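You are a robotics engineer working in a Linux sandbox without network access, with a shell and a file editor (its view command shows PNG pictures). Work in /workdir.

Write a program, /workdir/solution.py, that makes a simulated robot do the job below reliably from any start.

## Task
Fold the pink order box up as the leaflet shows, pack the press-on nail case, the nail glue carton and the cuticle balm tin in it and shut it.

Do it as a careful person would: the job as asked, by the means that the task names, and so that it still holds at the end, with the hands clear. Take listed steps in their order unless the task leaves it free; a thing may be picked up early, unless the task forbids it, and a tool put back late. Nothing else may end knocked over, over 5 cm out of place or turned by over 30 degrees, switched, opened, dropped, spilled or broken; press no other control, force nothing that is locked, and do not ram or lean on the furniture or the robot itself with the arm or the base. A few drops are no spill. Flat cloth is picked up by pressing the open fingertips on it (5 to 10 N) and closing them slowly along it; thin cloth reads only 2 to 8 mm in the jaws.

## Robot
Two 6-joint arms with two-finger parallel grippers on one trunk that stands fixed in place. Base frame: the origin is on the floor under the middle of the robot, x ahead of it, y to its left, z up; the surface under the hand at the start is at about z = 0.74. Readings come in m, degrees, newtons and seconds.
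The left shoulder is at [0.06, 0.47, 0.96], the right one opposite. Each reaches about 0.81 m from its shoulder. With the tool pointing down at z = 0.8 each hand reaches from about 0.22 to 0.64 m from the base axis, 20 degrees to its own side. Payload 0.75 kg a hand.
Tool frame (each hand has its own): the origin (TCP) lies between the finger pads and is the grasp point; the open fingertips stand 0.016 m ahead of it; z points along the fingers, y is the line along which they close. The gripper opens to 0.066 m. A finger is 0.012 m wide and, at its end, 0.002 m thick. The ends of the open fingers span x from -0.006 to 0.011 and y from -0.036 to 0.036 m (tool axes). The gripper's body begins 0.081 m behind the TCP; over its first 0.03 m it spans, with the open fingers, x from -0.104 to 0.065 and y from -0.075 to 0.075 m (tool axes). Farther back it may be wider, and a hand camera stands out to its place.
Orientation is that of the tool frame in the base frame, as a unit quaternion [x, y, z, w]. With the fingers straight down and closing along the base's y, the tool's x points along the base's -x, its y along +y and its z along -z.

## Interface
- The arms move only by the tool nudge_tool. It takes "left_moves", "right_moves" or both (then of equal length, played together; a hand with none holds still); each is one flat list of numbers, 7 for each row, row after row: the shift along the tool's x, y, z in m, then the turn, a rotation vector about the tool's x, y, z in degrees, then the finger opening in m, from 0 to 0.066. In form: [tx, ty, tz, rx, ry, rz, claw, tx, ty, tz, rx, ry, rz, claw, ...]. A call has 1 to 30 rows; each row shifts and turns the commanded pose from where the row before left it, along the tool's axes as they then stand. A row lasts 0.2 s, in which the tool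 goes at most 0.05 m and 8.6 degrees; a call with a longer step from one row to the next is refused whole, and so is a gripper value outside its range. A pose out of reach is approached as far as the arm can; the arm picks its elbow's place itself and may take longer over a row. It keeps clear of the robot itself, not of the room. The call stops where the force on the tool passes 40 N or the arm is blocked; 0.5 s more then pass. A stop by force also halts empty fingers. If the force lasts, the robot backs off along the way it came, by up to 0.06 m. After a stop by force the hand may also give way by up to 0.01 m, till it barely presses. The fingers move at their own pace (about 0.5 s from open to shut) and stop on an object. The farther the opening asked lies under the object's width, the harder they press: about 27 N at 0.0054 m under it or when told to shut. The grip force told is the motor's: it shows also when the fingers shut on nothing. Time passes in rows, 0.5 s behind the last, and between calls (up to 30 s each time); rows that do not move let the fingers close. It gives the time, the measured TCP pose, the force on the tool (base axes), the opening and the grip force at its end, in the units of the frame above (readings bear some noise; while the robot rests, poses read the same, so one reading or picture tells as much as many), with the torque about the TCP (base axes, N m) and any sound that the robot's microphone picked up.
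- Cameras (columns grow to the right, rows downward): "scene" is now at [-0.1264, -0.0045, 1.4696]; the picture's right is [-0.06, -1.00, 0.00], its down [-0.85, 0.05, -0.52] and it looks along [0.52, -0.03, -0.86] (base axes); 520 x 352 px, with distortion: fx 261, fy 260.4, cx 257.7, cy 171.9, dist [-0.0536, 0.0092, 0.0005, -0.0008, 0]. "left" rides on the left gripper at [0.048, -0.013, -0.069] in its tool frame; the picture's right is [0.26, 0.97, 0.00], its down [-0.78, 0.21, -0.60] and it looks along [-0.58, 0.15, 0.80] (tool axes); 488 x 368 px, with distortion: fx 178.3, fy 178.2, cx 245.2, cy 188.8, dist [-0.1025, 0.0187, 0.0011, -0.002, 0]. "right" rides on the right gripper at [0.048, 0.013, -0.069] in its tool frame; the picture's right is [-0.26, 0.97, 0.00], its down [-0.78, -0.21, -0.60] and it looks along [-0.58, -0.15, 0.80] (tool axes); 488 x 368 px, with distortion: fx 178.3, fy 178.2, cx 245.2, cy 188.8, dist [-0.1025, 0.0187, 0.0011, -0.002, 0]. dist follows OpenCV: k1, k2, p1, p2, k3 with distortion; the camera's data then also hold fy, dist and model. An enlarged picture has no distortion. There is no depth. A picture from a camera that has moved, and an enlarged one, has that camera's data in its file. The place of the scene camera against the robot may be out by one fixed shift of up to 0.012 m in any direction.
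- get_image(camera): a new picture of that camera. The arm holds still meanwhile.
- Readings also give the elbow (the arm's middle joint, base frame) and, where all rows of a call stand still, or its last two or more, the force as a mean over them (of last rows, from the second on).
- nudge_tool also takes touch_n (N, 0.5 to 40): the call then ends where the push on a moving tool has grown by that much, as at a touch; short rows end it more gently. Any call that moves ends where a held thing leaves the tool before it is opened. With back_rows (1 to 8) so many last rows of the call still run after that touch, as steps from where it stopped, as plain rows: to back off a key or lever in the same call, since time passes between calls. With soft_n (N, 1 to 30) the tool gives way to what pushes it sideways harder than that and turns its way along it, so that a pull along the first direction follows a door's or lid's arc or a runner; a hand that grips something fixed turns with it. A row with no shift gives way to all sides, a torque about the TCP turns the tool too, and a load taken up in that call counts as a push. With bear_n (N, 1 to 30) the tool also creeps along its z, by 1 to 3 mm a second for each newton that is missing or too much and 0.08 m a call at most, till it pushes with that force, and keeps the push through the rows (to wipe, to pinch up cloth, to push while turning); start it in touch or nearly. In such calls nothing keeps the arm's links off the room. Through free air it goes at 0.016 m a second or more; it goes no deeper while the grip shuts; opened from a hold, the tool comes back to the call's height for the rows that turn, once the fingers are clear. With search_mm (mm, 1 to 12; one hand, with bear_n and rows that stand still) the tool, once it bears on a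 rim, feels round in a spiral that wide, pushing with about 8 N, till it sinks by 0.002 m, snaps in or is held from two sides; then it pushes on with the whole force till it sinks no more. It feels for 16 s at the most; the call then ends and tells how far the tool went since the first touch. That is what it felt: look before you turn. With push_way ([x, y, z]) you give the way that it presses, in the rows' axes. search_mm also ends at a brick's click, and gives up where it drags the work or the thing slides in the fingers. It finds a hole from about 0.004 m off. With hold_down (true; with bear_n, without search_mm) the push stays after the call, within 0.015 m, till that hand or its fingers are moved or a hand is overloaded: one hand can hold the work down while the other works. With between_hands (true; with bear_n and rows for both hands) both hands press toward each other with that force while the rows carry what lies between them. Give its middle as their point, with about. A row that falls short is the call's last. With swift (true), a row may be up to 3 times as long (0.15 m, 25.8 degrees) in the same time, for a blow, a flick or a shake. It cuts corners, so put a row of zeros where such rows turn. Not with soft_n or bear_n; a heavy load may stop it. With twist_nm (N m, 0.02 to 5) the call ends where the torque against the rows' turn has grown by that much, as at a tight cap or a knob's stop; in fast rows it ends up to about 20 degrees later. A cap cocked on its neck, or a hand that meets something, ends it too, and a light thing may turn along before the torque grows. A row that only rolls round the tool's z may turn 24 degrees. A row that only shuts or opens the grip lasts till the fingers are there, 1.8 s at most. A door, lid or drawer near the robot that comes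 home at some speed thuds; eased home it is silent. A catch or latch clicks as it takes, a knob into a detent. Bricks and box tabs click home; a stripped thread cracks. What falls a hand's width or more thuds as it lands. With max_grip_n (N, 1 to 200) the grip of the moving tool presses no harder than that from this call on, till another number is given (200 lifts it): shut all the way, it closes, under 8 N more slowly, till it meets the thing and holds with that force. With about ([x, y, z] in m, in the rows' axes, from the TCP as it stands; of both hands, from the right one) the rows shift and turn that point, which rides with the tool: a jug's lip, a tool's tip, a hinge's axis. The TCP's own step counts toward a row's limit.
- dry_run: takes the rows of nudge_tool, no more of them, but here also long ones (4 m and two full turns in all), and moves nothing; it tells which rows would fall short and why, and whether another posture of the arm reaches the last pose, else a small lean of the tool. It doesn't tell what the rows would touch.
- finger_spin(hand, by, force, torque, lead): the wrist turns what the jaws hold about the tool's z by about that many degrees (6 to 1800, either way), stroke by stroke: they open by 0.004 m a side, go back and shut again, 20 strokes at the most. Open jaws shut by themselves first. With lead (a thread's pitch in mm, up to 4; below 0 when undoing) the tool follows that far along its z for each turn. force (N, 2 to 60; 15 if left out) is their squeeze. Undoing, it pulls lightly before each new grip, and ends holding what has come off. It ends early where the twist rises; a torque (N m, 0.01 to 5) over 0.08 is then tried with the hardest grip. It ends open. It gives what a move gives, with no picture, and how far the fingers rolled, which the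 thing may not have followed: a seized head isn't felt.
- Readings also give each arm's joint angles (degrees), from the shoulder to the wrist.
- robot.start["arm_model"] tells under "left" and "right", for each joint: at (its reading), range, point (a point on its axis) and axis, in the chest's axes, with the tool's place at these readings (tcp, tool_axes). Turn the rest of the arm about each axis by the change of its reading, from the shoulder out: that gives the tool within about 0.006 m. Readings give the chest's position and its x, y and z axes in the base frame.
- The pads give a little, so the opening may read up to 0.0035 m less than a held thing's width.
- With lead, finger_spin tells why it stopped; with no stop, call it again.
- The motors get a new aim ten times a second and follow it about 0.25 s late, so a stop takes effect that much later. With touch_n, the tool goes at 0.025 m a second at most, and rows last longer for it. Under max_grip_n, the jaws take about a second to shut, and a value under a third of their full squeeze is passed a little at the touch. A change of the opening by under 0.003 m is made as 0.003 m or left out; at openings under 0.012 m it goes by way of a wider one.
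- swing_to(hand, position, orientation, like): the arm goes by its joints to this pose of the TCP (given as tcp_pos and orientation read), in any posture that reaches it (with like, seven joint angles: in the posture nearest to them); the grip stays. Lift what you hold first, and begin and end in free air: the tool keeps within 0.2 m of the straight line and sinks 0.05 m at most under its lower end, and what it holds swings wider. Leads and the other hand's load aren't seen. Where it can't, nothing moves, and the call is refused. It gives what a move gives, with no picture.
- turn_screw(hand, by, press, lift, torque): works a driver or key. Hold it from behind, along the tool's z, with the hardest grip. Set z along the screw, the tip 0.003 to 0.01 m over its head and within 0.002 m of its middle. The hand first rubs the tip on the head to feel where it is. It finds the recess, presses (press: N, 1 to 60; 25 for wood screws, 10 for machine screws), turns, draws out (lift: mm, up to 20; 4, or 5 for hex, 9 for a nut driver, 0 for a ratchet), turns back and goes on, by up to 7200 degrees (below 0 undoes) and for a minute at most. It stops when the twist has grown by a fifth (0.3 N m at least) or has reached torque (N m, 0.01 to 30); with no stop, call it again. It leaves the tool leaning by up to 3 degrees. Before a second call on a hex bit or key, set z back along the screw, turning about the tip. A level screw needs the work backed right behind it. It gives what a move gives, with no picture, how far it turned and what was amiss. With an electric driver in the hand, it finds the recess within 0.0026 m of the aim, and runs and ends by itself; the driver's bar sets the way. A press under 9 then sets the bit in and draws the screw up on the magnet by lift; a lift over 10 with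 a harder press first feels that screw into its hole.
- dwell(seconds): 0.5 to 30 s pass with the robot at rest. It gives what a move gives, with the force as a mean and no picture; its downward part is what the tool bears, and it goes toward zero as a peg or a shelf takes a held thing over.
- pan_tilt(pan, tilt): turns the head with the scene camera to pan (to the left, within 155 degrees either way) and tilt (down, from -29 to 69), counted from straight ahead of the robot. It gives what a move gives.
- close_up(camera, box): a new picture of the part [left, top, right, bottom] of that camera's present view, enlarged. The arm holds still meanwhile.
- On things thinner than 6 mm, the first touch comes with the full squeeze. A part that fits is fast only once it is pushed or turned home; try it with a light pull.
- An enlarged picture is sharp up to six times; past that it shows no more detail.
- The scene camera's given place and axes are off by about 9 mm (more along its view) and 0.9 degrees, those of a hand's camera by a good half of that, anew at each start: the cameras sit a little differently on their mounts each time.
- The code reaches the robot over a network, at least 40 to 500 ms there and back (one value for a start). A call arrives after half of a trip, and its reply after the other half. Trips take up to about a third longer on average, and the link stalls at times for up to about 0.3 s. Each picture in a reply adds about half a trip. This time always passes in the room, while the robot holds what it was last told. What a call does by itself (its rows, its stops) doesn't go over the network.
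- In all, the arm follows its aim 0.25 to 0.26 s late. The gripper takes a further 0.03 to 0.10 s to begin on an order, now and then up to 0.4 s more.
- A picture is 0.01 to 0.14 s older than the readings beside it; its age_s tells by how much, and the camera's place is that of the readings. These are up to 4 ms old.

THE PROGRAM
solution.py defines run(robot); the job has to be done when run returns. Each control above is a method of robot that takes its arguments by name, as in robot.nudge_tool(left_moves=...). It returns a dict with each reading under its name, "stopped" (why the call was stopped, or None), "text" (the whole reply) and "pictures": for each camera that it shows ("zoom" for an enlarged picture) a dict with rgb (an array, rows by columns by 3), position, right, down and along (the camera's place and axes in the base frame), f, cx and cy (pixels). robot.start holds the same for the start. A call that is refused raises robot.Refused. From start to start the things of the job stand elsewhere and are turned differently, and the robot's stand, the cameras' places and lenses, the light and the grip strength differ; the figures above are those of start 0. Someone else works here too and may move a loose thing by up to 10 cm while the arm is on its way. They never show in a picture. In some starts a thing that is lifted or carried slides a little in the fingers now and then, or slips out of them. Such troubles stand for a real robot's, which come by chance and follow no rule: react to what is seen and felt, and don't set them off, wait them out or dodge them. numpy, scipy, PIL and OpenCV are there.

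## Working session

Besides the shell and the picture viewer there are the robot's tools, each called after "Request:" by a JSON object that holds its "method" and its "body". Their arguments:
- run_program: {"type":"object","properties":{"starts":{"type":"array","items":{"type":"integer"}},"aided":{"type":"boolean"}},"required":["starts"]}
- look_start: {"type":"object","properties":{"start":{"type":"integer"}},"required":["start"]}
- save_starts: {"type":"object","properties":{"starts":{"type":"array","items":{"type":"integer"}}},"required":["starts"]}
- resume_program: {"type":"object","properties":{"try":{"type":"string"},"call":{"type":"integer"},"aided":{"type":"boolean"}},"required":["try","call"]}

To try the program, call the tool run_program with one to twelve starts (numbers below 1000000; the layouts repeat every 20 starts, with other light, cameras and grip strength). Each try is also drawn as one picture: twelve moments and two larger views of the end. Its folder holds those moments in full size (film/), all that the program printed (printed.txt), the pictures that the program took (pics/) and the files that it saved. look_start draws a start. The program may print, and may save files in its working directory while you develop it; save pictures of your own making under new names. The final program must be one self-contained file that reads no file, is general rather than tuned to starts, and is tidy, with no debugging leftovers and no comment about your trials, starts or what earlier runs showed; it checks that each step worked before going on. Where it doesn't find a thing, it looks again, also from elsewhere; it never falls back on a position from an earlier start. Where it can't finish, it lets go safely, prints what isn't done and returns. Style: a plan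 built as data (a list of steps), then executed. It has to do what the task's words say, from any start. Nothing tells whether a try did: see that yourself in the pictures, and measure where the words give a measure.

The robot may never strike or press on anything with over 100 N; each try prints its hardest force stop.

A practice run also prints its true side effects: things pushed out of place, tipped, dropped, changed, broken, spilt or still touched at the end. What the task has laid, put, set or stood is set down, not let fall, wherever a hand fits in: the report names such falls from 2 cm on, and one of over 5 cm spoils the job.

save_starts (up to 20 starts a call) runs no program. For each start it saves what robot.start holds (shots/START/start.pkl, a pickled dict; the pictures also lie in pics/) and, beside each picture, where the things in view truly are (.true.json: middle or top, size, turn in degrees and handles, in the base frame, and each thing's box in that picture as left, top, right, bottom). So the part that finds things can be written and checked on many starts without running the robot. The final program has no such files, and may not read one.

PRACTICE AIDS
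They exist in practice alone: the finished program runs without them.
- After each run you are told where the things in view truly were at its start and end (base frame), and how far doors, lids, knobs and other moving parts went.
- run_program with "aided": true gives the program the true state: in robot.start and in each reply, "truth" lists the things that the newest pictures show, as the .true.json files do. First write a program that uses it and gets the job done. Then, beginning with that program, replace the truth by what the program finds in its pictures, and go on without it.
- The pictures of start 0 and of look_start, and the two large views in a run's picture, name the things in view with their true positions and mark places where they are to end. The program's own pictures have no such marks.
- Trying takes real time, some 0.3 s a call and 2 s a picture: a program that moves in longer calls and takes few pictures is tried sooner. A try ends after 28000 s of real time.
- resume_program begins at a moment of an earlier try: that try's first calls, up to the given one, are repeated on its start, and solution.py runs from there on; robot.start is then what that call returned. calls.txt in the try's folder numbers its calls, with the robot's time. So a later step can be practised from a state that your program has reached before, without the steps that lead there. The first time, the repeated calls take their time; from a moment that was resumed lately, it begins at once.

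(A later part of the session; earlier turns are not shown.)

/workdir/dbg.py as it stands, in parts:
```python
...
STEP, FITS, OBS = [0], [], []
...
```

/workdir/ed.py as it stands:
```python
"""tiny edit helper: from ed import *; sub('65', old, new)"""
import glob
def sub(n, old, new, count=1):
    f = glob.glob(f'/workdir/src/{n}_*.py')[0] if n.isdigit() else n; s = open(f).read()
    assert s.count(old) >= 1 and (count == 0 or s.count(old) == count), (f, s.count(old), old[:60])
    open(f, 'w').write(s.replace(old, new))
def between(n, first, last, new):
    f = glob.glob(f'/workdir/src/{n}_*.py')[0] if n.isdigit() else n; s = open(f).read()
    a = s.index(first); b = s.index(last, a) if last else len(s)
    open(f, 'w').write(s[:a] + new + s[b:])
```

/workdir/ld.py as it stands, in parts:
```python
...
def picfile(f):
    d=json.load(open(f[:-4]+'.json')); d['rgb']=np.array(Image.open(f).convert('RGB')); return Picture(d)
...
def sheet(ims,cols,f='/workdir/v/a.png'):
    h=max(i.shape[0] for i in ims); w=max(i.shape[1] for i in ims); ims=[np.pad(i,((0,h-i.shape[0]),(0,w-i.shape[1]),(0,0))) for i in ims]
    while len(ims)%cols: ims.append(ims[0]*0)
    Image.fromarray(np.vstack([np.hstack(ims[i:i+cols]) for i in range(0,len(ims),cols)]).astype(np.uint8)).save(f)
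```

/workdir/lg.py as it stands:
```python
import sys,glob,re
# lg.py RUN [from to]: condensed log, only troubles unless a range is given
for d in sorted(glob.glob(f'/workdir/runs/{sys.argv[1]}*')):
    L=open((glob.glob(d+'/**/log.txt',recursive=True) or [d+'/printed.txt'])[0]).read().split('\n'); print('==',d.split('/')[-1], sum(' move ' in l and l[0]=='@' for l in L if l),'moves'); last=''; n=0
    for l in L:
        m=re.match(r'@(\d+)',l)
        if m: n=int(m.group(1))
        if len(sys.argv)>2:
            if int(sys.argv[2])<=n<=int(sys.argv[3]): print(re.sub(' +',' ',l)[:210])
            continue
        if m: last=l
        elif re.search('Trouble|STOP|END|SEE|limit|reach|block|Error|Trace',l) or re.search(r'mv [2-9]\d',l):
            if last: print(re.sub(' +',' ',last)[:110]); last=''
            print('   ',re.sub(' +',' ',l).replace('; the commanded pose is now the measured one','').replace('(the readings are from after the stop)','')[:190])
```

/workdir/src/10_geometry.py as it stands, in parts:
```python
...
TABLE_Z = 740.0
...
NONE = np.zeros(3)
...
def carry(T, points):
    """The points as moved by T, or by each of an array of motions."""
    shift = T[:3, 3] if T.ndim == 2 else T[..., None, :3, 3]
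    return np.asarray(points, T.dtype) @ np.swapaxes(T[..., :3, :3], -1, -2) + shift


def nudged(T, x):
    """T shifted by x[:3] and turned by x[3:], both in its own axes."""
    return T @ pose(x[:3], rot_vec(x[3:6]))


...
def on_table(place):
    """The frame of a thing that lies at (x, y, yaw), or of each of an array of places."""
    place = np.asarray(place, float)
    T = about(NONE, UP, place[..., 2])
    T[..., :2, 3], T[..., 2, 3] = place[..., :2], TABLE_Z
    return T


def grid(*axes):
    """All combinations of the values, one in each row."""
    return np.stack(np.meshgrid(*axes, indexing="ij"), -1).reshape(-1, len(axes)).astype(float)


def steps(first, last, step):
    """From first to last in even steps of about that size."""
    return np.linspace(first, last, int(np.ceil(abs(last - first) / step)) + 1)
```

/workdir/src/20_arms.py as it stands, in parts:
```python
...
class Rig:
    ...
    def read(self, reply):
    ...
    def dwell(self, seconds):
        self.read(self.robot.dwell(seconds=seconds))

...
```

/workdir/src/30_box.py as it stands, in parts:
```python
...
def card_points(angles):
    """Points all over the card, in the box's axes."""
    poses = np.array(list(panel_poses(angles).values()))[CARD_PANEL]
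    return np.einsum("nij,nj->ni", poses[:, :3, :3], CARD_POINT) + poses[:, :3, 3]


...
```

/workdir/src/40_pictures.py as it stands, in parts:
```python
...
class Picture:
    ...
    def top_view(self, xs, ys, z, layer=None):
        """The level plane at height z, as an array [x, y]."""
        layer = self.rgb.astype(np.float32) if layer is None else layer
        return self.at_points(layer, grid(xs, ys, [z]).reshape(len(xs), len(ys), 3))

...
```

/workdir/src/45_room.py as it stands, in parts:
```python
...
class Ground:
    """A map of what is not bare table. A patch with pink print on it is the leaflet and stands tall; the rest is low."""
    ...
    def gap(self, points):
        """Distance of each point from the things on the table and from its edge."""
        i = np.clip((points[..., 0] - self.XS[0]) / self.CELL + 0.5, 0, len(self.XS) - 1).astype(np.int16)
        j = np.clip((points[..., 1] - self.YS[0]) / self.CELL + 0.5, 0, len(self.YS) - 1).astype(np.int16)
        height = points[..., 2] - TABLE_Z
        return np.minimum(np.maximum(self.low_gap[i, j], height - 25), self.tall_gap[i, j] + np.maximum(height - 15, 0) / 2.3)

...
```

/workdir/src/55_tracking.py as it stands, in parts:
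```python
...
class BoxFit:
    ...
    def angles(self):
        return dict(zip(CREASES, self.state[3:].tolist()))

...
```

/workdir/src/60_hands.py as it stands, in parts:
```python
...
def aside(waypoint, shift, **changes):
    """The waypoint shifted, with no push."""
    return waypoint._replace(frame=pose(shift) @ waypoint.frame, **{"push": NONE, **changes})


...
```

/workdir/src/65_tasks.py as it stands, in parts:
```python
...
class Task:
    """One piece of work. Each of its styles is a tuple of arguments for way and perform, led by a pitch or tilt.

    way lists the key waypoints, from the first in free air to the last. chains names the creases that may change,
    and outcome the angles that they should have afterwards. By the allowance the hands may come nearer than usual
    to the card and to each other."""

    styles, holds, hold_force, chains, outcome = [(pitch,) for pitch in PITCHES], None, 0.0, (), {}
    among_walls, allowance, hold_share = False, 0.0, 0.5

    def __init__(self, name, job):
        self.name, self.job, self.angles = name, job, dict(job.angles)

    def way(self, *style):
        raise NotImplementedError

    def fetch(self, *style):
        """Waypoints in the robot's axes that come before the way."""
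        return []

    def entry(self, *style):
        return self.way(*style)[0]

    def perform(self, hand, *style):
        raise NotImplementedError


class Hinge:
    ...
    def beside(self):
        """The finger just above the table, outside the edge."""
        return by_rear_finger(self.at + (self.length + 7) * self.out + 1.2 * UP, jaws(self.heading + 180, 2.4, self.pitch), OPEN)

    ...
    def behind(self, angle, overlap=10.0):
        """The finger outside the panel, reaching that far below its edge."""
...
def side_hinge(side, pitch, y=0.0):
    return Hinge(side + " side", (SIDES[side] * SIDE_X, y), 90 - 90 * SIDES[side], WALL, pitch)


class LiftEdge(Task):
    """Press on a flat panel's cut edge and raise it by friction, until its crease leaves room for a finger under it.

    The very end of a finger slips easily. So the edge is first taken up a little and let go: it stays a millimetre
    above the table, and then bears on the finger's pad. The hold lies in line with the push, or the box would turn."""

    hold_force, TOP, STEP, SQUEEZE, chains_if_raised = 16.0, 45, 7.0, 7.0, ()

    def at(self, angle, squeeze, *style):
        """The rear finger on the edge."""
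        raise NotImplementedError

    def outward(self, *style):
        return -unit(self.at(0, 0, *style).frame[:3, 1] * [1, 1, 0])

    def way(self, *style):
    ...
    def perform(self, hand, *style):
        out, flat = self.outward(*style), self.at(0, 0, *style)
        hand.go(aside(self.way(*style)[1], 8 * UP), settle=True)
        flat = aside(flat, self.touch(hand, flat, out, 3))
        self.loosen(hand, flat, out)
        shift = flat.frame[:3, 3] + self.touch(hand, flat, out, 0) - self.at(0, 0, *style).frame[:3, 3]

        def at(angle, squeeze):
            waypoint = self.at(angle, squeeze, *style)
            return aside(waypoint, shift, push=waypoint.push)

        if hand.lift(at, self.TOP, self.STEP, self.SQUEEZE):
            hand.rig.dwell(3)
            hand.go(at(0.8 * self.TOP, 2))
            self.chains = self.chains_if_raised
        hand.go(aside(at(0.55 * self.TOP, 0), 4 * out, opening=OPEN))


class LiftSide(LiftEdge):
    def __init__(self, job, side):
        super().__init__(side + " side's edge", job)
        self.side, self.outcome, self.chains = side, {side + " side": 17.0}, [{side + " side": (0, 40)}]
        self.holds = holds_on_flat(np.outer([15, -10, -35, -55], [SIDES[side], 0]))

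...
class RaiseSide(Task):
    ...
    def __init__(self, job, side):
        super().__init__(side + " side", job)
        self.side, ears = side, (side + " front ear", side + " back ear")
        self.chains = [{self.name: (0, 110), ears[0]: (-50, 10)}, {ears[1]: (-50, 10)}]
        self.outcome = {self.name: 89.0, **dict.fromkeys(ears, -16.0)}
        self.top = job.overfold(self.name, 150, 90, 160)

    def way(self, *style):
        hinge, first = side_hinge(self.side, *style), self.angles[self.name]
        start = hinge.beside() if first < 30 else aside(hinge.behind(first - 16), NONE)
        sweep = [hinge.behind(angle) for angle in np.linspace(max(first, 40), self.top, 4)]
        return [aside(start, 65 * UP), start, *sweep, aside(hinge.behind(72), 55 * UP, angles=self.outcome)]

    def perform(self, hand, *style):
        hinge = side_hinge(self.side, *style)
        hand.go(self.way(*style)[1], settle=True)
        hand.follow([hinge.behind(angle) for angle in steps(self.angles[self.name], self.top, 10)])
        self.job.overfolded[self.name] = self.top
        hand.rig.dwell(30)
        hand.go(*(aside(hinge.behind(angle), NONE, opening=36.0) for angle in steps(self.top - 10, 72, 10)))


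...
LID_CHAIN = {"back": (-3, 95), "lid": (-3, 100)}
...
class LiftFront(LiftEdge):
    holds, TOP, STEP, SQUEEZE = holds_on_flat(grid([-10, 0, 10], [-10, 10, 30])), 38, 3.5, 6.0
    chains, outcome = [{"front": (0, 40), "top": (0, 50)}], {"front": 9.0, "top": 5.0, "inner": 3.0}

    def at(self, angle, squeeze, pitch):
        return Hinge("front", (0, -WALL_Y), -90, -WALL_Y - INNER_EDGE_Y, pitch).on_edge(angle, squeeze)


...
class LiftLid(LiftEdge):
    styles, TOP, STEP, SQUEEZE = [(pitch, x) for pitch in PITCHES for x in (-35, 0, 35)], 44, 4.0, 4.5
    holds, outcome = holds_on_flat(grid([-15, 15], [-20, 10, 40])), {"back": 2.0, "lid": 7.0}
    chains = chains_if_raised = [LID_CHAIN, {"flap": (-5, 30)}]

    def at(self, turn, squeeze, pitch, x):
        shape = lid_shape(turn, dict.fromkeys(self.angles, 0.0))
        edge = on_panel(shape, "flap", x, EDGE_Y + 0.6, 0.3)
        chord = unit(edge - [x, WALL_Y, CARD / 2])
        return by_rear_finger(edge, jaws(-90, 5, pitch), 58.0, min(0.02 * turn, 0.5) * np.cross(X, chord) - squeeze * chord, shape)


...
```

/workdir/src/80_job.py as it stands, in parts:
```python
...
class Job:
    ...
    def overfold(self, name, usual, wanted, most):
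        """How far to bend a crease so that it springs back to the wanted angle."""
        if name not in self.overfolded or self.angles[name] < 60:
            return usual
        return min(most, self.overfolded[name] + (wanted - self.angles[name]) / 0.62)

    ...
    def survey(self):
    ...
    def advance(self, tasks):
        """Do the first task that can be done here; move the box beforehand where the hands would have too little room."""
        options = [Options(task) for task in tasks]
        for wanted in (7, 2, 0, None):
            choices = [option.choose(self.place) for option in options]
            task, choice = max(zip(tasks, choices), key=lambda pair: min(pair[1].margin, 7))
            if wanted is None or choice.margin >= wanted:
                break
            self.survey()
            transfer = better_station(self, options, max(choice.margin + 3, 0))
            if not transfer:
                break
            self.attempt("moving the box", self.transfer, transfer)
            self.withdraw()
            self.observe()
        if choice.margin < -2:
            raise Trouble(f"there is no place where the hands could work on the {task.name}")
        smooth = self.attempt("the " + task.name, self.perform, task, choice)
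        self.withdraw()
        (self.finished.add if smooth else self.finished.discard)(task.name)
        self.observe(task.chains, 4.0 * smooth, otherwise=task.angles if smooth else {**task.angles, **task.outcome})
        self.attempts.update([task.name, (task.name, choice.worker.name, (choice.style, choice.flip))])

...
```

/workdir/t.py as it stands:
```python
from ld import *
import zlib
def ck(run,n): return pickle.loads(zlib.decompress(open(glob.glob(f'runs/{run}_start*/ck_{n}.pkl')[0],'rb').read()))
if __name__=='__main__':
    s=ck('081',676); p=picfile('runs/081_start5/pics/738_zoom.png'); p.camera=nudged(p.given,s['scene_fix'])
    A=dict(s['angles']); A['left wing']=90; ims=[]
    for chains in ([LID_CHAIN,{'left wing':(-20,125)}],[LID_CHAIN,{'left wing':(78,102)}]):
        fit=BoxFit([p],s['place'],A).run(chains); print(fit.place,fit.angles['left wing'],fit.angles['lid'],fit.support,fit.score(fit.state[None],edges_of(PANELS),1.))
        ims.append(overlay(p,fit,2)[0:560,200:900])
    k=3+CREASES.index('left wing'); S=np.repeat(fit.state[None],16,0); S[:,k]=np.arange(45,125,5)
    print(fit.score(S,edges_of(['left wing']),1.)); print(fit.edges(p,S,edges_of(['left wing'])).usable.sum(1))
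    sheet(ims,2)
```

View /workdir/v/a.png

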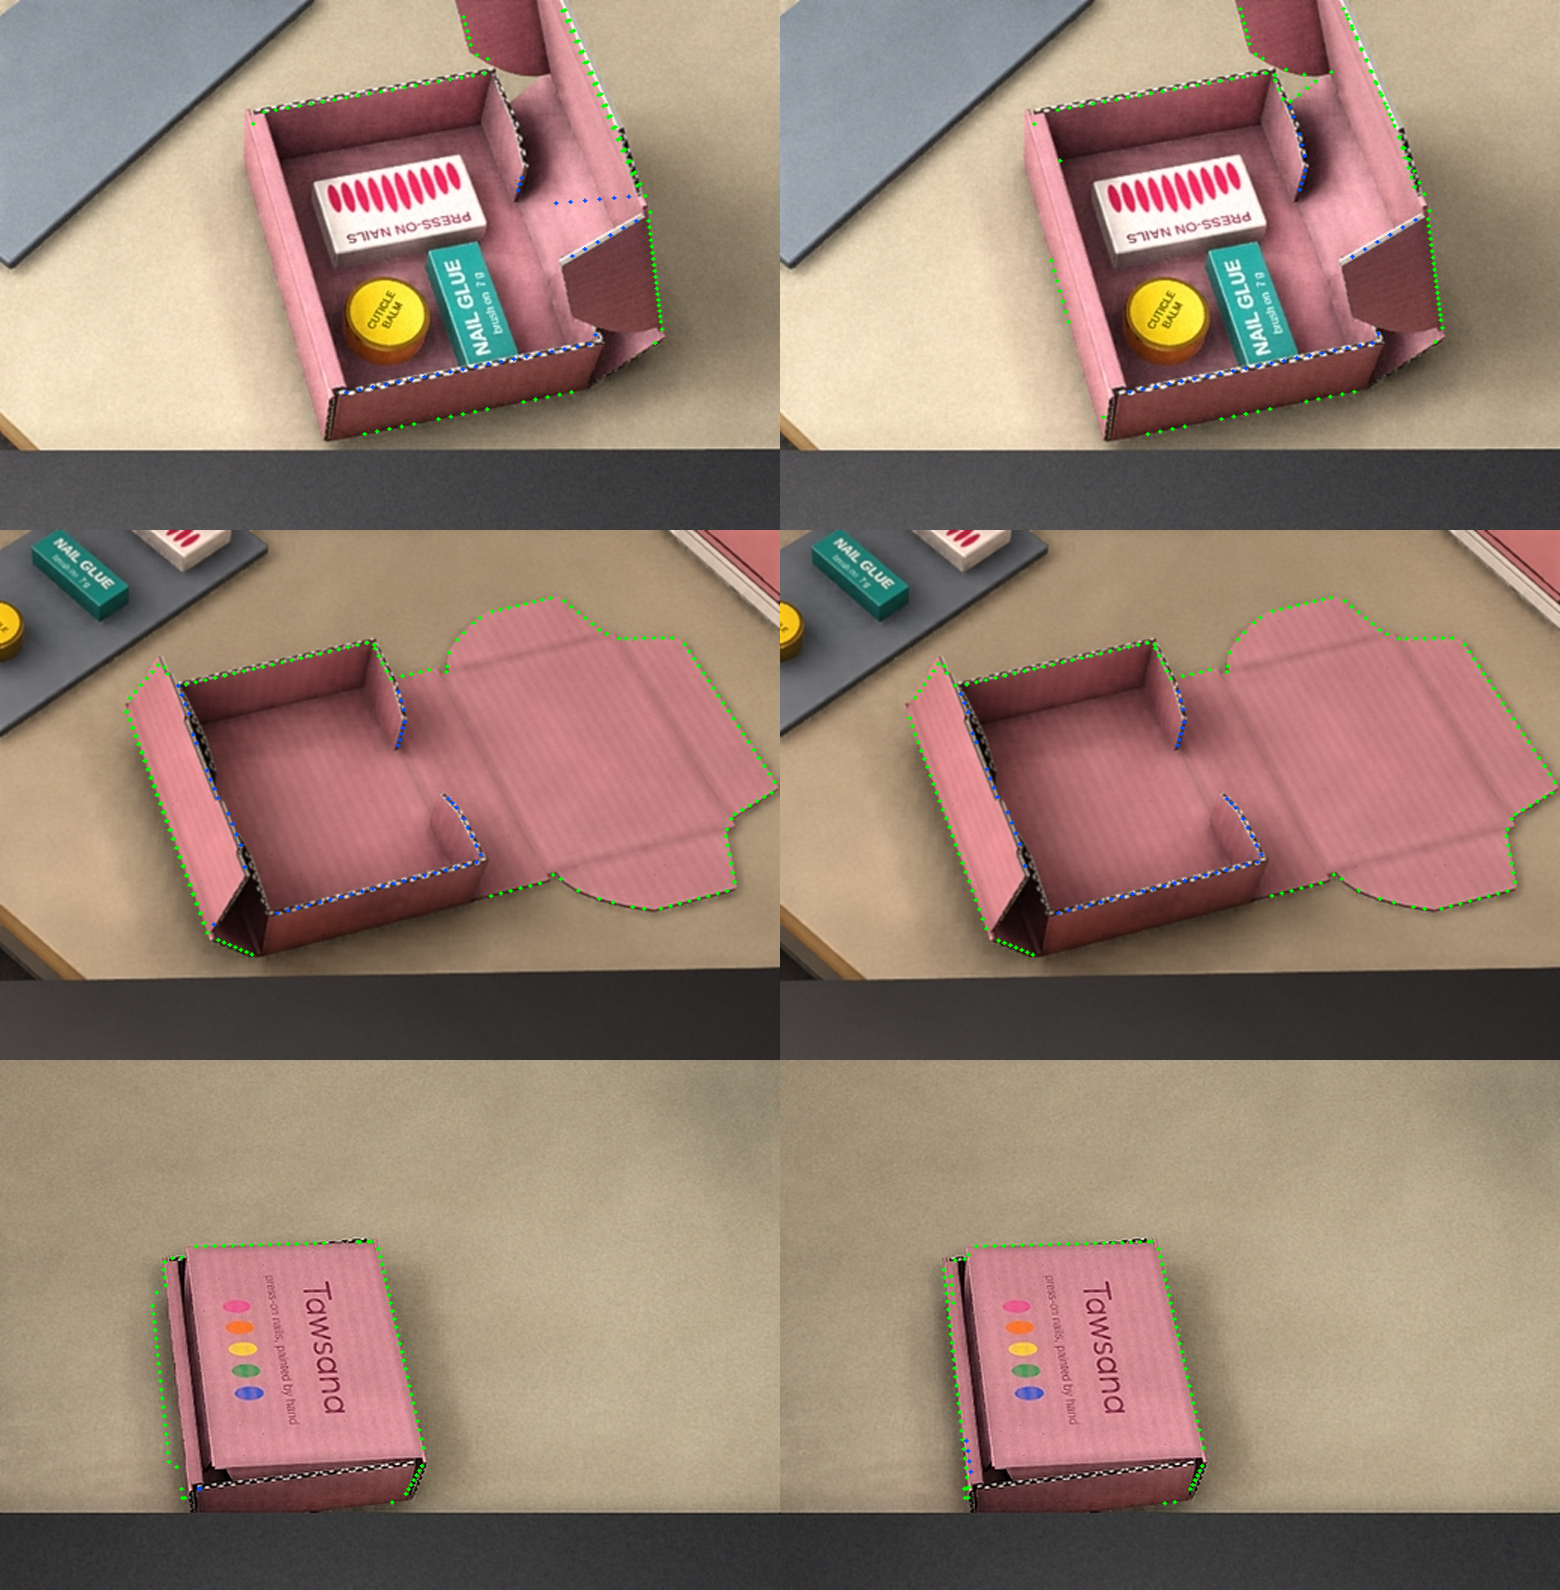

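```bash
cd /workdir && cat > e.py <<'E'
from ed import *
sub('65','''    way lists the key waypoints, from the first in free air to the last. chains names the creases that may change,
    and outcome the angles that they should have afterwards. By the allowance the hands may come nearer than usual
    to the card and to each other."""
''','''    way lists the key waypoints, from the first in free air to the last. chains names the creases that may change,
    outcome the angles that they should have afterwards, and felt those small ones that the hand can vouch for
    better than a picture. By the allowance the hands may come nearer than usual to the card and to each other."""
''')
sub('65','''    among_walls, allowance, hold_share = False, 0.0, 0.5
''','''    among_walls, allowance, hold_share, felt = False, 0.0, 0.5, {}
''')
sub('65','''    hold_force, TOP, STEP, SQUEEZE, chains_if_raised = 16.0, 45, 7.0, 7.0, ()
''','''    hold_force, TOP, STEP, SQUEEZE, hard_to_see = 16.0, 45, 7.0, 7.0, True
''')
sub('65','''            self.chains = self.chains_if_raised
''','''            self.felt = self.outcome if self.hard_to_see else {}
''')
sub('65','[{side + " side": (0, 40)}]','[{side + " side": (0, 110)}]')
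sub('65','''    chains, outcome = [{"front": (0, 40), "top": (0, 50)}], {"front"''','''    chains, outcome = [{"front": (0, 70), "top": (0, 70)}], {"front"''')
sub('65','''    chains = chains_if_raised = [LID_CHAIN, {"flap": (-5, 30)}]
''','''    chains, hard_to_see = [LID_CHAIN, {"flap": (-5, 30)}], False
''')
sub('65','''        self.top = job.overfold(self.name, 150, 90, 160)

    def way(self, *style):
        hinge, first = side_hinge(self.side, *style), self.angles[self.name]
        start = hinge.beside() if first < 30 else aside(hinge.behind(first - 16), NONE)
        sweep = [hinge.behind(angle) for angle in np.linspace(max(first, 40), self.top, 4)]
''','''        self.first = self.angles[self.name] if self.angles[self.name] > 42 else min(self.angles[self.name], 17)
        self.top = job.overfold(self.name, 150, 90, 160)

    def way(self, *style):
        hinge = side_hinge(self.side, *style)
        start = hinge.beside() if self.first < 42 else aside(hinge.behind(self.first - 16), NONE)
        sweep = [hinge.behind(angle) for angle in np.linspace(max(self.first, 40), self.top, 4)]
''')
sub('65','steps(self.angles[self.name], self.top, 10)])\n        self.job.overfolded[self.name] = self.top\n        hand.rig.dwell(30)','steps(self.first, self.top, 10)])\n        self.job.overfolded[self.name] = self.top\n        hand.rig.dwell(30)')
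sub('80','''        self.attempts.update([task.name,''','''        if all(abs(self.angles[name] - angle) < 20 for name, angle in task.felt.items()):
            self.angles.update(task.felt)
        self.attempts.update([task.name,''')
E
python3 e.py; python3 lg.py 108_start47 600 2000 | cut -c1-190;  python3 lg.py 108_start48 700 2000 | cut -c1-190
```

```text
== 108_start47 7 moves
@608 t1325 inner wall: R(-16,)0 m14 hold [ 0. 34. 3.] lean 39 cpu 1
 # 638 ['heard: click, click']
@649 t1409 move R [ 364. -173. -324.] > [ 388. -189. -326.] > [ 412. -205. -328.] cpu 4
@649 t1440 lid's edge: L(0, 35)1 m22 hold [-15. 10. 3.] lean 0 cpu 5
 see 707 [0.93] mv 3 back 2 lid 7 flap -3
@707 t1518 move R [ 412. -204. -328.] > [ 476. -188. -292.] > [ 460. -140. -204.] cpu 5
@707 t1557 open lid: R(0, 0)0 m22 hold [ 31. -58. 51.] lean 32 cpu 6
 see 749 [0.94] mv 1 back 27 lid 24 flap 1
@749 t1638 move R [ 461. -144. -204.] > [ 421. -128. -202.] > [ 381. -112. -200.] cpu 6
@749 t1684 back wall: R(16, 35)0 m20 hold [40. 5. 3.] lean 24 cpu 7
 see 804 [0.82] mv 2 back 40 lid 19 flap -1
@804 t1784 left wing: R(27,)0 m10 hold [ 40. -25. 3.] lean 14 cpu 2
 see 830 [0.83] mv 2 back 41 lid 19 lw 89
@830 t1877 right wing: R(27,)1 m10 hold [ 40. -25. 3.] lean 14 cpu 1
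 see 858 [0.82] mv 1 back 36 lid 24 rw 91
@858 t1973 flap: R(0, -35)0 m19 hold [40. 5. 3.] lean 24 cpu 3
 see 886 [0.84] mv 2 back 34 lid 21 flap 53
@887 t2038 press-on nail case: R(-22, 0, 0)0 m16 cpu 0
@922 t2099 nail glue carton: R(-30, 0, 0)1 m9 cpu 0
Trouble with the nail glue carton: it has been moved.
@936 t2129 nail glue carton: R(-30, 0, 0)1 m8 cpu 0
 ngc [431. 85. 18.] in box [ 30.7 -204.6] fl 8.0 sc 0.44
@970 t2187 cuticle balm tin: L(30, 0, 180)1 m10 cpu 0
@1004 t2250 move R [ 385. -115. -201.] > [ 385. -123. -203.] > [ 385. -131. -205.] cpu 6
@1004 t2291 lid: R(16, -25)0 m12 hold [ 32. -59. 52.] lean 45 cpu 8
 see 1056 [0.76] mv 0 back 88 lid 95 flap 89
END 1056 pics 132 t 2388.3

== 108_start48 6 moves
@701 t1456 lid's edge: R(0, 35)0 m16 hold [ 15. -20. 3.] lean 14 cpu 1
 see 751 [0.83] mv 1 back -1 lid 13 flap 1
@751 t1536 open lid: R(0, 35)0 m17 hold [-28. -59. 52.] lean 32 cpu 0
 see 774 [0.79] mv 1 back 23 lid 24 flap -1
@774 t1614 back wall: R(0, 35)0 m18 hold [40. 5. 3.] lean 24 cpu 2
 see 805 [0.82] mv 2 back 46 lid 12 flap 3
@805 t1716 right wing: R(27,)0 m16 hold [-40. 0. 3.] lean 14 cpu 1
 see 829 [0.79] mv 3 back 43 lid 15 rw 89
@829 t1808 move R [ 364. -80. -140.] > [ 332. -120. -154.] > [ 300. -160. -168.] cpu 2
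@829 t1843 left wing: R(27,)1 m15 hold [0. 0. 3.] lean 32 cpu 4
 see 876 [0.8] mv 1 back 44 lid 12 lw 89
@876 t1939 flap: R(8, 0)0 m12 hold [0. 5. 3.] lean 32 cpu 3
 see 902 [0.93] mv 1 back 40 lid 14 flap 57
@903 t2001 press-on nail case: R(-30, 0, 180)0 m15 cpu 0
@942 t2061 nail glue carton: R(-30, 0, 0)1 m14 cpu 0
@978 t2121 move R [ 301. -161. -167.] > [ 309. -145. -169.] > [ 317. -129. -171.] cpu 4
@978 t2154 cuticle balm tin: L(22, 60, 180)1 m22 cpu 5
Trouble with the cuticle balm tin: the left hand closed to 59.7 mm.
 # 1008 ['stopped in row 1 (left hand): the force on the tool passed its limit at 40 N (the readings are from after the stop); the commanded pose is now the measured one']
Trouble with letting go: a move was stopped: stopped in row 1 (left hand): the force on the tool passed its limit at 40 N (the readings are from after the stop); the commanded pose is now th
 # 1009 ['heard: thud']
@1019 t2188 cuticle balm tin: L(22, 0, 180)1 m22 cpu 0
@1051 t2238 lid: R(-16, 25)1 m10 hold [-31. -59. 52.] lean 45 cpu 0
 see 1096 [0.74] mv 3 back 87 lid 92 flap 85
END 1096 pics 134 t 2348.0
```

View /workdir/runs/108_start47/film.png

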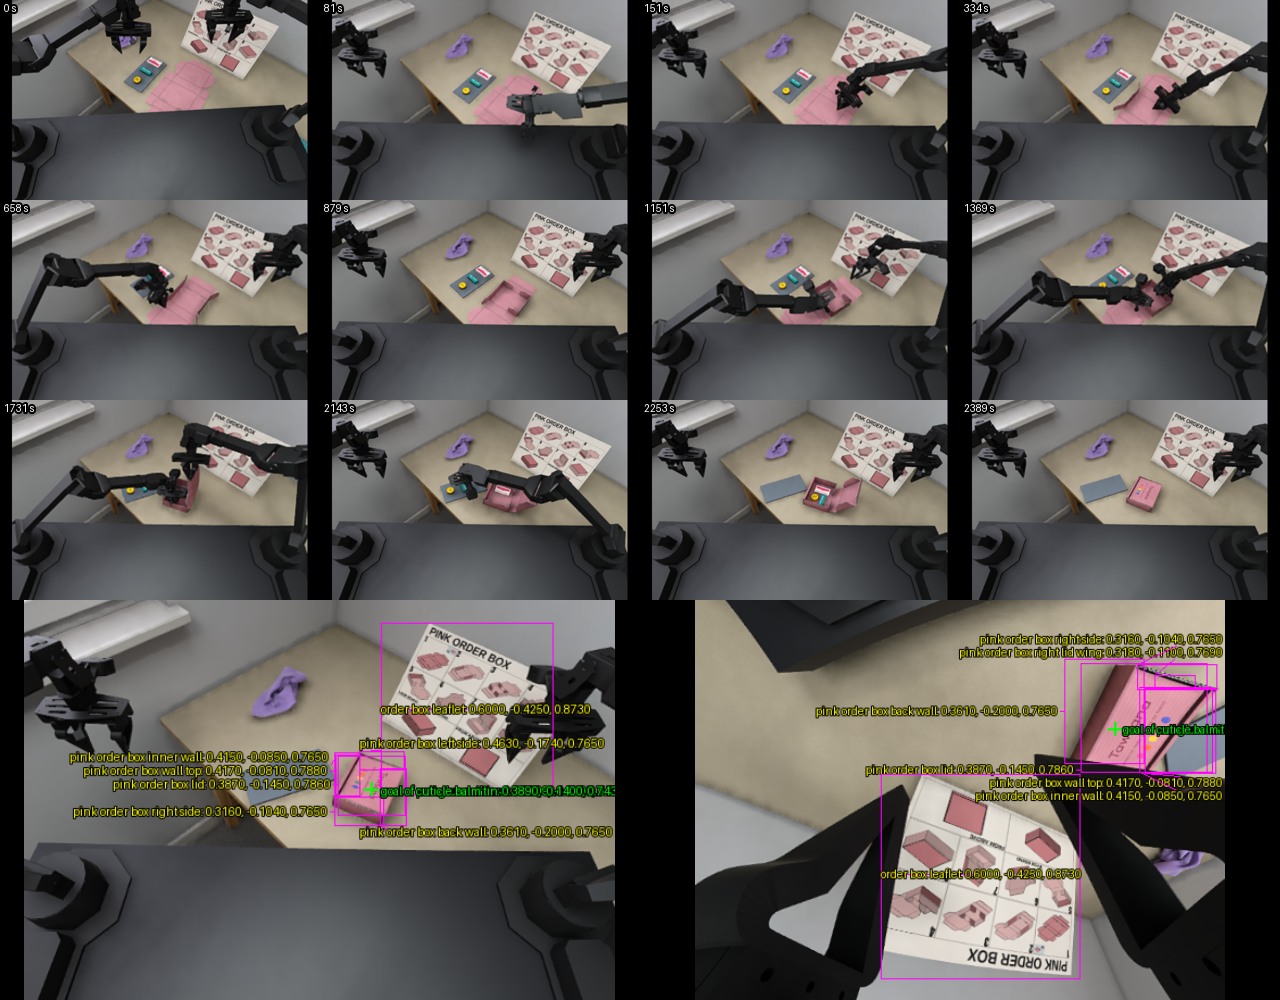

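```bash
cd /workdir && cat src/45_room.py; sed -n 100,189p src/70_planning.py; ls runs/108_start47/pics | grep "scene.png" | tr '\n' ' '; grep -n "get_image" runs/108_start47/calls.txt | tail -7 | tr '\n' ';'
```

```text
# ---------------------------------------------------------------- room for the hands and the box

BODY_BLOCKS = np.array([((-30, 26), (-75, 75), (-100, -76)), ((-28, 26), (-28, 28), (-225, -100)),
                        ((-114, -60), (-22, 22), (-138, -95)), ((-60, -28), (-14, 14), (-135, -112)),
                        ((26, 66), (-24, 24), (-90, -68))], float)
FINGER_BLOCKS = np.array([((-2, 10), (0, 4), (6, 15.5)), ((-6, 13), (0, 9), (-4, 6)), ((-12, 16), (0, 14), (-15, -4)),
                          ((-20, 18), (0, 21), (-45, -15)), ((-25, 22), (0, 26), (-81, -45))], float)
FIELD_CORNER, FIELD_CELL = np.array([-168.0, -150.0, -264.0], np.float32), 3.0


def _distance_field(blocks):
    cells = (grid(*3 * [np.arange(110)]) * FIELD_CELL + FIELD_CORNER).astype(np.float32)
    field = np.full(len(cells), 60.0, np.float32)
    for block in blocks:
        d = np.abs(cells - block.mean(1)) - np.ptp(block, axis=1) / 2
        field = np.minimum(field, np.linalg.norm(np.maximum(d, 0), axis=1) + np.minimum(d.max(1), 0))
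    return field.reshape(110, 110, 110)


def _block_points(blocks, step):
    return np.vstack([grid(*(steps(low, high, step) for low, high in block)) for block in blocks])


BODY_FIELD, FINGER_FIELD = _distance_field(BODY_BLOCKS), _distance_field(FINGER_BLOCKS)
BODY_POINTS = _block_points(BODY_BLOCKS, 60)
FINGER_POINTS = np.vstack([grid(block[0], block[1, 1:], block[2, 1:]) for block in FINGER_BLOCKS])
BODY_CORNERS = np.vstack([grid([-30, 26], [-75, 75], [-76]), grid([-114], [-22, 22], [-138, -95]), grid([66], [-24, 24], [-68])])


def hand_points(opening):
    """Points all over the gripper, in its own axes."""
    finger = FINGER_POINTS + opening / 2 * Y
    return np.vstack([BODY_POINTS, finger, finger * [1, -1, 1]])


def hand_gap(tools, points, opening=None):
    """For each tool pose, the gripper's distance from the nearest of the points; without an opening, its body's."""
    def nearest(field, local):
        cell = np.clip((local - FIELD_CORNER) / FIELD_CELL + 0.5, 0, len(field) - 1).astype(np.int16)
        return field[cell[..., 0], cell[..., 1], cell[..., 2]].min(-1, initial=60)

    local = carry(inverse(tools).astype(np.float32), points)
    gap = nearest(BODY_FIELD, local)
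    if opening is None:
        return gap
    local[..., 1] = np.abs(local[..., 1]) - opening / 2
    return np.minimum(gap, nearest(FINGER_FIELD, local))


def plate_gap(points):
    """Distance of each point from the robot's own plate."""
    return np.maximum(points[..., 0] - PLATE_X, points[..., 2] - PLATE_TOP)


class Ground:
    """A map of what is not bare table. A patch with pink print on it is the leaflet and stands tall; the rest is low."""

    CELL, HIDDEN_X = 5.0, 235.0
    XS, YS = np.arange(0, 900, CELL), np.arange(-800, 800, CELL)

    def __init__(self):
        self.taken = self.tall = np.zeros((len(self.XS), len(self.YS)), bool)
        self.low_gap = self.tall_gap = np.full(self.tall.shape, 999.0)

    def survey(self, picture, place, angles, low_spots):
        def grown(mask, by):
            return cv2.dilate(mask.astype(np.uint8), cv2.getStructuringElement(cv2.MORPH_ELLIPSE, (2 * by + 1,) * 2)) > 0

        def signed_distance(mask):
            inside, outside = (cv2.distanceTransform(m.astype(np.uint8), cv2.DIST_L2, 5) for m in (mask, ~mask))
            return self.CELL * (np.minimum(outside, 200) - inside)

        view = cv2.blur(picture.top_view(self.XS, self.YS, TABLE_Z), (2, 2)) + 1
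        solids = [carry(on_table(place) @ T, [(x, y, CARD) for x, y in PANELS[name].outline]) for name, T in panel_poses(angles).items()]
        box = grown(picture.top_view(self.XS, self.YS, TABLE_Z, picture.cover(solids)) > 0.3, 3)
        grey, tint = view.mean(2), np.log(view[..., ::2] / view[..., 1:2])
        ring = grown(box, 8) & ~box & (grey > 70)
        dark = grey < 0.42 * np.median(grey[ring])
        cells = grid(self.XS, self.YS).reshape(*grey.shape, 1, 2)
        in_view = cells[..., 0, 0] > self.HIDDEN_X
        other = in_view & ~box & ~grown(dark, 2) & (np.linalg.norm(tint - np.median(tint[ring], 0), axis=2) > 0.075)
        other = ~grown(~grown(~grown(~other, 1), 4), 3)
        apart = np.linalg.norm(cells - np.reshape(low_spots, (-1, 2)), axis=-1).min(-1, initial=999) > 105
        patches = cv2.connectedComponents((other & apart).astype(np.uint8))[1]
        pink = pink_mask(view) & ~grown(box, 4) & (patches > 0)
        printed = (np.bincount(patches[pink], minlength=patches.max() + 1) > 40)[patches]
        self.taken = np.where(box, self.taken, other | dark & in_view)
        self.tall = np.where(box, self.tall, printed & grown(pink & printed, 22))
        self.low_gap, self.tall_gap = signed_distance(self.taken), signed_distance(self.tall)

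    def gap(self, points):
        """Distance of each point from the things on the table and from its edge."""
        i = np.clip((points[..., 0] - self.XS[0]) / self.CELL + 0.5, 0, len(self.XS) - 1).astype(np.int16)
        j = np.clip((points[..., 1] - self.YS[0]) / self.CELL + 0.5, 0, len(self.YS) - 1).astype(np.int16)
        height = points[..., 2] - TABLE_Z
        return np.minimum(np.maximum(self.low_gap[i, j], height - 25), self.tall_gap[i, j] + np.maximum(height - 15, 0) / 2.3)

    def hand_room(self, tools):
        """For each tool pose, how far the gripper's body is from the table, the things on it and the plate."""
        points = carry(tools, BODY_CORNERS)
        return np.minimum(np.minimum(self.gap(points), plate_gap(points)), points[..., 2] - TABLE_Z - 5).min(-1)

    def box_room(self, frames, points):
        """For each of the box's frames, how far those points of it are from other things; flat card fits under the plate."""
        placed = carry(frames, points)
        return np.minimum(self.gap(placed), plate_gap(placed) + np.where(points[:, 2] > 8, -10, 90)).min(-1, initial=99)
            holds = box @ self.holds
            hold = np.minimum(reach_margin(holder, np.stack([holds, raised(holds, 60)], 2)), ground.hand_room(holds))
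            parts = np.broadcast_arrays(work[:, None, None], hold, self.pairs)
            least = np.min(parts, 0)
            merit = np.minimum(least, ENOUGH) + 0.04 * np.minimum(parts, 40).sum(0) - costs[:, None, None] - self.hold_costs
            for k in np.argsort(-merit, axis=None)[:40:2]:
                v, *h = np.unravel_index(k, merit.shape)
                apart = self.arms_apart(worker, box @ self.tools[v], holder, holds[tuple(h)])
                margin = min(least.flat[k], apart - 8 + self.task.allowance)
                ranked.append((merit.flat[k] - min(least.flat[k], ENOUGH) + min(margin, ENOUGH),
                               Choice(margin, worker, holder, *self.variants[v], self.task_hold(h))))
        return max(ranked, key=lambda entry: entry[0])[1]

    def task_hold(self, index):
        return Waypoint(self.holds[tuple(index)] @ inverse(FLIPS[0]), 0.0)

    def arms_apart(self, worker, tools, holder, hold):
        """The least distance between the two arms, forearms included."""
        work_arm, hold_arm = worker.forearm(tools).reshape(-1, 3), holder.forearm(hold)
        hold_hand = carry(hold, hand_points(0))
        gaps = [hand_gap(T, hold_hand, opening) for T, opening in zip(tools, self.openings)]
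        gaps += [hand_gap(hold, carry(T, hand_points(opening)), 0) for T, opening in zip(tools, self.openings)]
        return min(*gaps, hand_gap(tools, hold_arm).min() - 30, hand_gap(hold, work_arm) - 30,
                   np.linalg.norm(work_arm[:, None] - hold_arm, axis=-1).min() - 70)


def box_grips(angles):
    """Waypoints at which a hand can move the box: pinches on its walls or, while it has none, presses on its floor."""
    walls = [(side + " side", (s * (SIDE_X + 24), y), 90 + 90 * s) for side, s in SIDES.items() for y in (0, -35, 35)]
    walls += [("front", (x, -WALL_Y - 24, CARD / 2 + 3.4), 90) for x in (0, -40, 40) if angles["top"] > 70]
    grips = [pinch(angles, name, point, heading + pitch, 34.0) for pitch in (0, 12, -12, 24, -24)
             for name, point, heading in walls if angles[name] > 65]
    return grips or [Waypoint(pose([0, y, CARD + 5 * abs(sin(pitch))], jaws(heading, 0, pitch)), OPEN, -12 * UP)
                     for pitch in (0, 12, -12) for y in (0, 30, -30) for heading in range(0, 180, 45)]


def plan_transfer(job, goal, stations):
    """A way to slide the box to the goal, straight or by way of one of the stations; None if there is none."""
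    def leg(first, last):
        return first[..., None, :] + steps(0, 1, 0.2)[:, None] * (last - first)[..., None, :]

    goal, stations = (np.concatenate([p[..., :2], job.place[2] + wrap(p[..., 2:] - job.place[2])], -1) for p in (goal, stations))
    detour = np.linalg.norm((stations - job.place) * [1, 1, 2], axis=1) + np.linalg.norm((stations - goal) * [1, 1, 2], axis=1)
    vias = np.vstack([(job.place + goal) / 2, stations[np.argsort(detour)[:150]]])
    routes = np.concatenate([leg(job.place, vias), leg(vias, goal)[:, 1:]], 1)
    room = job.ground.box_room(on_table(routes), card_points(job.angles)[::2])
    grips = box_grips(job.angles)
    tools = np.array([grip.frame for grip in grips])[:, None] @ FLIPS
    costs = 25 * (1 + tools[..., 2, 2]) + 0.02 * np.min(np.abs(tools[..., :2, 3]), -1)
    for route in routes[room.min(1) >= min(3, room[0, 0] - 1)][:40:8]:
        ways = np.concatenate([job.box @ raised(tools, 55)[:, :, None], on_table(route) @ tools[:, :, None]], 2)
        clear = np.minimum(job.ground.hand_room(ways).min(-1), hand_gap(tools, raised_points(job.angles)))
        margins = {arm: np.minimum(reach_margin(arm, ways), clear) for arm in job.rig.arms.values()}
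        arm = max(margins, key=lambda arm: np.max(np.minimum(margins[arm], ENOUGH) - costs))
        k, flip = np.unravel_index(np.argmax(np.minimum(margins[arm], ENOUGH) - costs), costs.shape)
        if margins[arm][k, flip] > 3:
            return Transfer(arm, flip, grips[k], route)
    return None


def better_station(job, options, least):
    """The transfer to the place that best suits the tasks, if one of them gets more than the least margin there."""
    turns = np.arange(-180, 180, 8) if not box_grips(job.angles)[0].push.any() else [0]
    stations = job.place + grid(np.arange(-160, 161, 16), np.arange(-560, 561, 16), turns)
    stations = stations[(stations[:, 0] > 260) & (stations[:, 0] < 520) & (np.abs(stations[:, 1]) < 400)]
    room = np.concatenate([job.ground.box_room(on_table(part), options[0].outline) for part in np.array_split(stations, 20)])
    stations, room = stations[room > 2], room[room > 2]
    if not len(stations):
        return None
    tall = carry(on_table(stations), raised_points(job.angles)[::4])
    waiting = np.reshape([found.place for found in job.found.values() if not job.contains(found.place)], (-1, 3))
    shade = np.minimum(tall[..., None, 2] - TABLE_Z, 100) - np.linalg.norm(tall[..., None, :2] - waiting[:, :2], axis=-1)
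    travel = 0.012 * np.linalg.norm((stations - job.place) * [1, 1, 2], axis=1) - 0.4 * np.minimum(room, 14)
    travel += 0.1 * shade.max((1, 2), initial=0)

    def merit(margins):
        margins = np.interp(margins, [-2, 10, 25], [-2, 10, 14])
        return 0.5 * (margins.max(0) + margins.mean(0))

    rough = np.hstack([[option.rough_margins(on_table(part)) for option in options]
                       for part in np.array_split(stations, 1 + len(stations) // 400)])
    bounds, rated = merit(rough) - travel, []
    for k in np.argsort(-bounds)[:50]:
        if len(rated) >= 8 and bounds[k] < max(rated)[0]:
            break
        margins = np.array([option.choose(stations[k]).margin for option in options])
        if margins.max() > least:
            rated.append((merit(margins) - travel[k], k))
    transfers = (plan_transfer(job, stations[k], stations) for _, k in sorted(rated, reverse=True))
    return next(filter(None, transfers), None)
000_scene.png 008_scene.png 009_scene.png 072_scene.png 1000_scene.png 1027_scene.png 1062_scene.png 1064_scene.png 283_scene.png 434_scene.png 542_scene.png 614_scene.png 703_scene.png 762_scene.png 805_scene.png 979_scene.png 986_scene.png 750:750 1642.2 s get_image;920:920 2100.6 s get_image;927:927 2113.4 s get_image;941:941 2142.8 s get_image;968:968 2188.9 s get_image;1003:1003 2252.6 s get_image;1005:1005 2253.5 s get_image;
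```

```bash
cd /workdir && grep -n "def cover" -A8 src/40_pictures.py; cat > t6.py <<'E'
from t import *
def CK(d,n): return pickle.loads(zlib.decompress(open(f'runs/{d}/ck_{n}.pkl','rb').read()))
def show(d,n,pic,routes=()):
    s=CK(d,n); p=picfile(f'runs/{d}/pics/{pic}_scene.png'); p.camera=nudged(p.given,s['scene_fix'])
    G=Ground(); vars(G).update({k:v.astype(float) if v.dtype.kind=='f' else v for k,v in s['ground'].items()})
    G.survey(p,s['place'],s['angles'],s['low_spots'])
    xs,ys=np.arange(150,800,1.),np.arange(-600,300,1.); im=p.top_view(xs,ys,TABLE_Z).astype(np.uint8).copy()
    P=grid(xs,ys,[TABLE_Z]); g=G.gap(P).reshape(len(xs),len(ys)); im[(g<0)]=im[g<0]*0.6+np.array([100,0,0])
    for r in routes:
        for q in carry(on_table(np.array(r,float)),card_points(s['angles'])[::2]):
            cv2.circle(im,(int(q[1]-ys[0]),int(q[0]-xs[0])),1,(0,0,255) if q[2]-TABLE_Z>8 else (0,255,0),-1)
    return im[::-1,::-1]
if __name__=='__main__':
    sheet([show('108_start47',707,762,[(476,-188,-292),(468,-164,-248),(460,-140,-204)]),show('108_start47',749,805)],2)
E
python3 t6.py
```

```text
64:    def cover(self, solids):
65-        """The pixels that the solids, each given by its corners, take up."""
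66-        mask = np.zeros(self.rgb.shape[:2], np.float32)
67-        for corners in solids:
68-            cv2.fillConvexPoly(mask, cv2.convexHull(np.round(self.project(corners)[0]).astype(np.int32)), 1.0)
69-        return mask
70-
71-    def profiles(self, camera, layers, points, along, outward, reach):
72-        """Cuts through the layers across the picture of each edge point, at half-pixel steps."""
```

View /workdir/v/a.png

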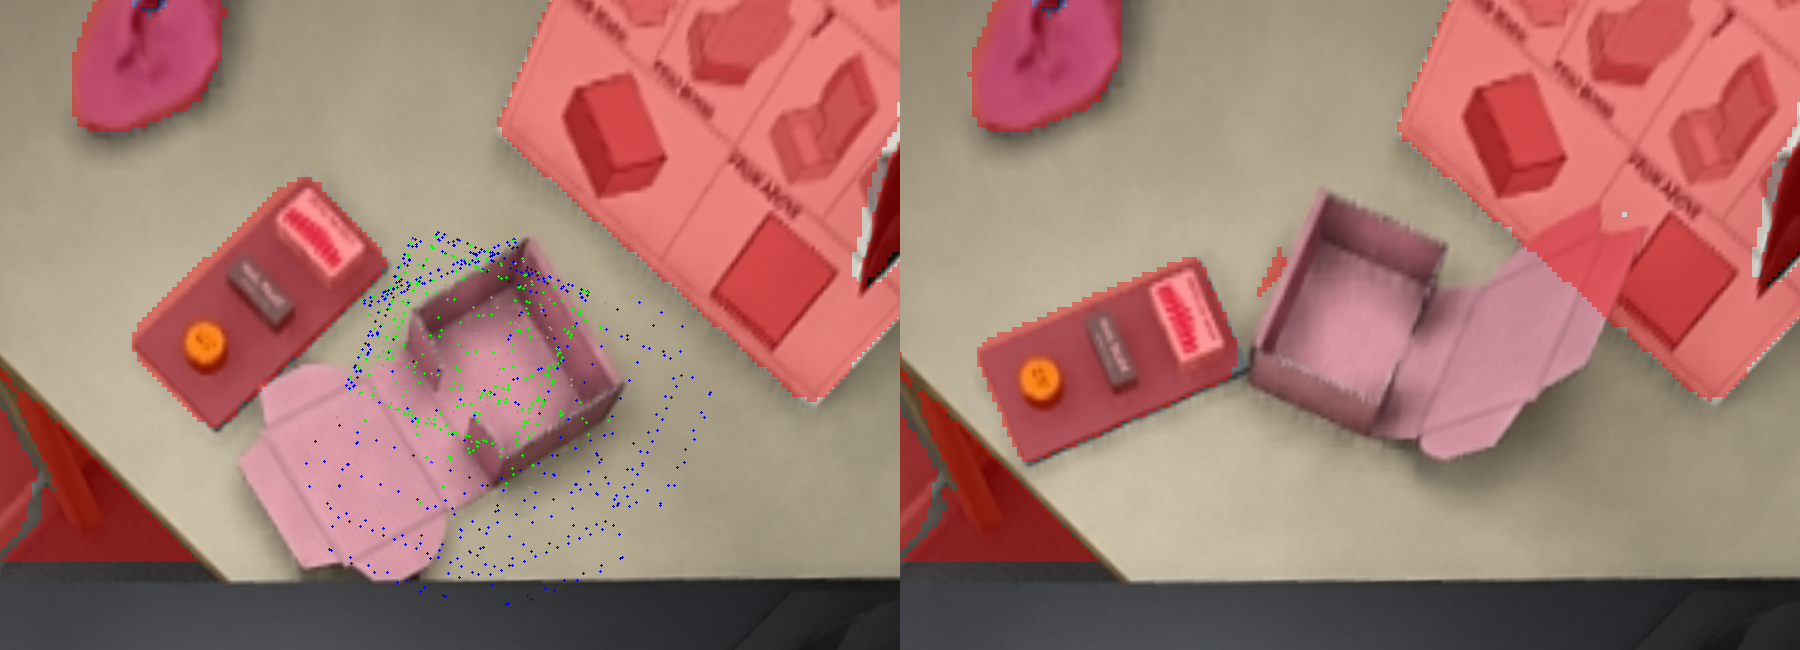

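```bash
cd /workdir && cat mont.py; ls runs/108_start47/pics | grep "png" | awk -F_ '$1>755 && $1<810' | tr '\n' ' '; sed -n 707,750p runs/108_start47/calls.txt | awk '{print $1,$2,$4}' | tr '\n' ';'
```

```text
import sys
from PIL import Image, ImageDraw
out=sys.argv[1]; cols=int(sys.argv[2]); fs=sys.argv[3:]
ims=[Image.open(f).convert('RGB') for f in fs]
w=max(i.size[0] for i in ims); h=max(i.size[1] for i in ims)
rows=(len(ims)+cols-1)//cols
im=Image.new('RGB',(cols*w,rows*h))
for k,(i,f) in enumerate(zip(ims,fs)):
    im.paste(i,((k%cols)*w,(k//cols)*h)); ImageDraw.Draw(im).text(((k%cols)*w+3,(k//cols)*h+3),f.split('/')[-1][:-4],fill=(255,255,0))
im.save(out)
761_zoom.png 762_scene.png 764_zoom.png 776_zoom.png 779_zoom.png 787_zoom.png 804_zoom.png 805_scene.png 808_zoom.png 707 1518.0 close_up;708 1520.1 get_image;709 1529.6 nudge_tool;710 1529.8 close_up;711 1531.9 nudge_tool;712 1533.0 nudge_tool;713 1534.2 nudge_tool;714 1536.1 nudge_tool;715 1542.2 nudge_tool;716 1543.0 nudge_tool;717 1546.3 nudge_tool;718 1548.0 nudge_tool;719 1554.7 nudge_tool;720 1556.1 nudge_tool;721 1557.0 swing_to;722 1557.2 close_up;723 1564.7 nudge_tool;724 1567.0 nudge_tool;725 1567.1 close_up;726 1569.2 nudge_tool;727 1570.2 nudge_tool;728 1571.3 nudge_tool;729 1572.4 nudge_tool;730 1573.4 nudge_tool;731 1575.5 nudge_tool;732 1580.6 nudge_tool;733 1580.8 close_up;734 1583.2 nudge_tool;735 1584.2 nudge_tool;736 1585.3 nudge_tool;737 1586.8 nudge_tool;738 1593.5 nudge_tool;739 1594.6 nudge_tool;740 1615.2 dwell;741 1620.3 nudge_tool;742 1621.8 nudge_tool;743 1625.3 nudge_tool;744 1626.2 swing_to;745 1628.5 nudge_tool;746 1635.2 nudge_tool;747 1637.5 nudge_tool;748 1638.4 swing_to;749 1638.5 close_up;750 1642.2 get_image;
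```

```bash
cd /workdir && P=runs/108_start47/pics; python3 mont.py v/m.png 3 $P/764_zoom.png $P/776_zoom.png $P/779_zoom.png $P/787_zoom.png $P/804_zoom.png $P/808_zoom.png
```

```text
(no output)
```

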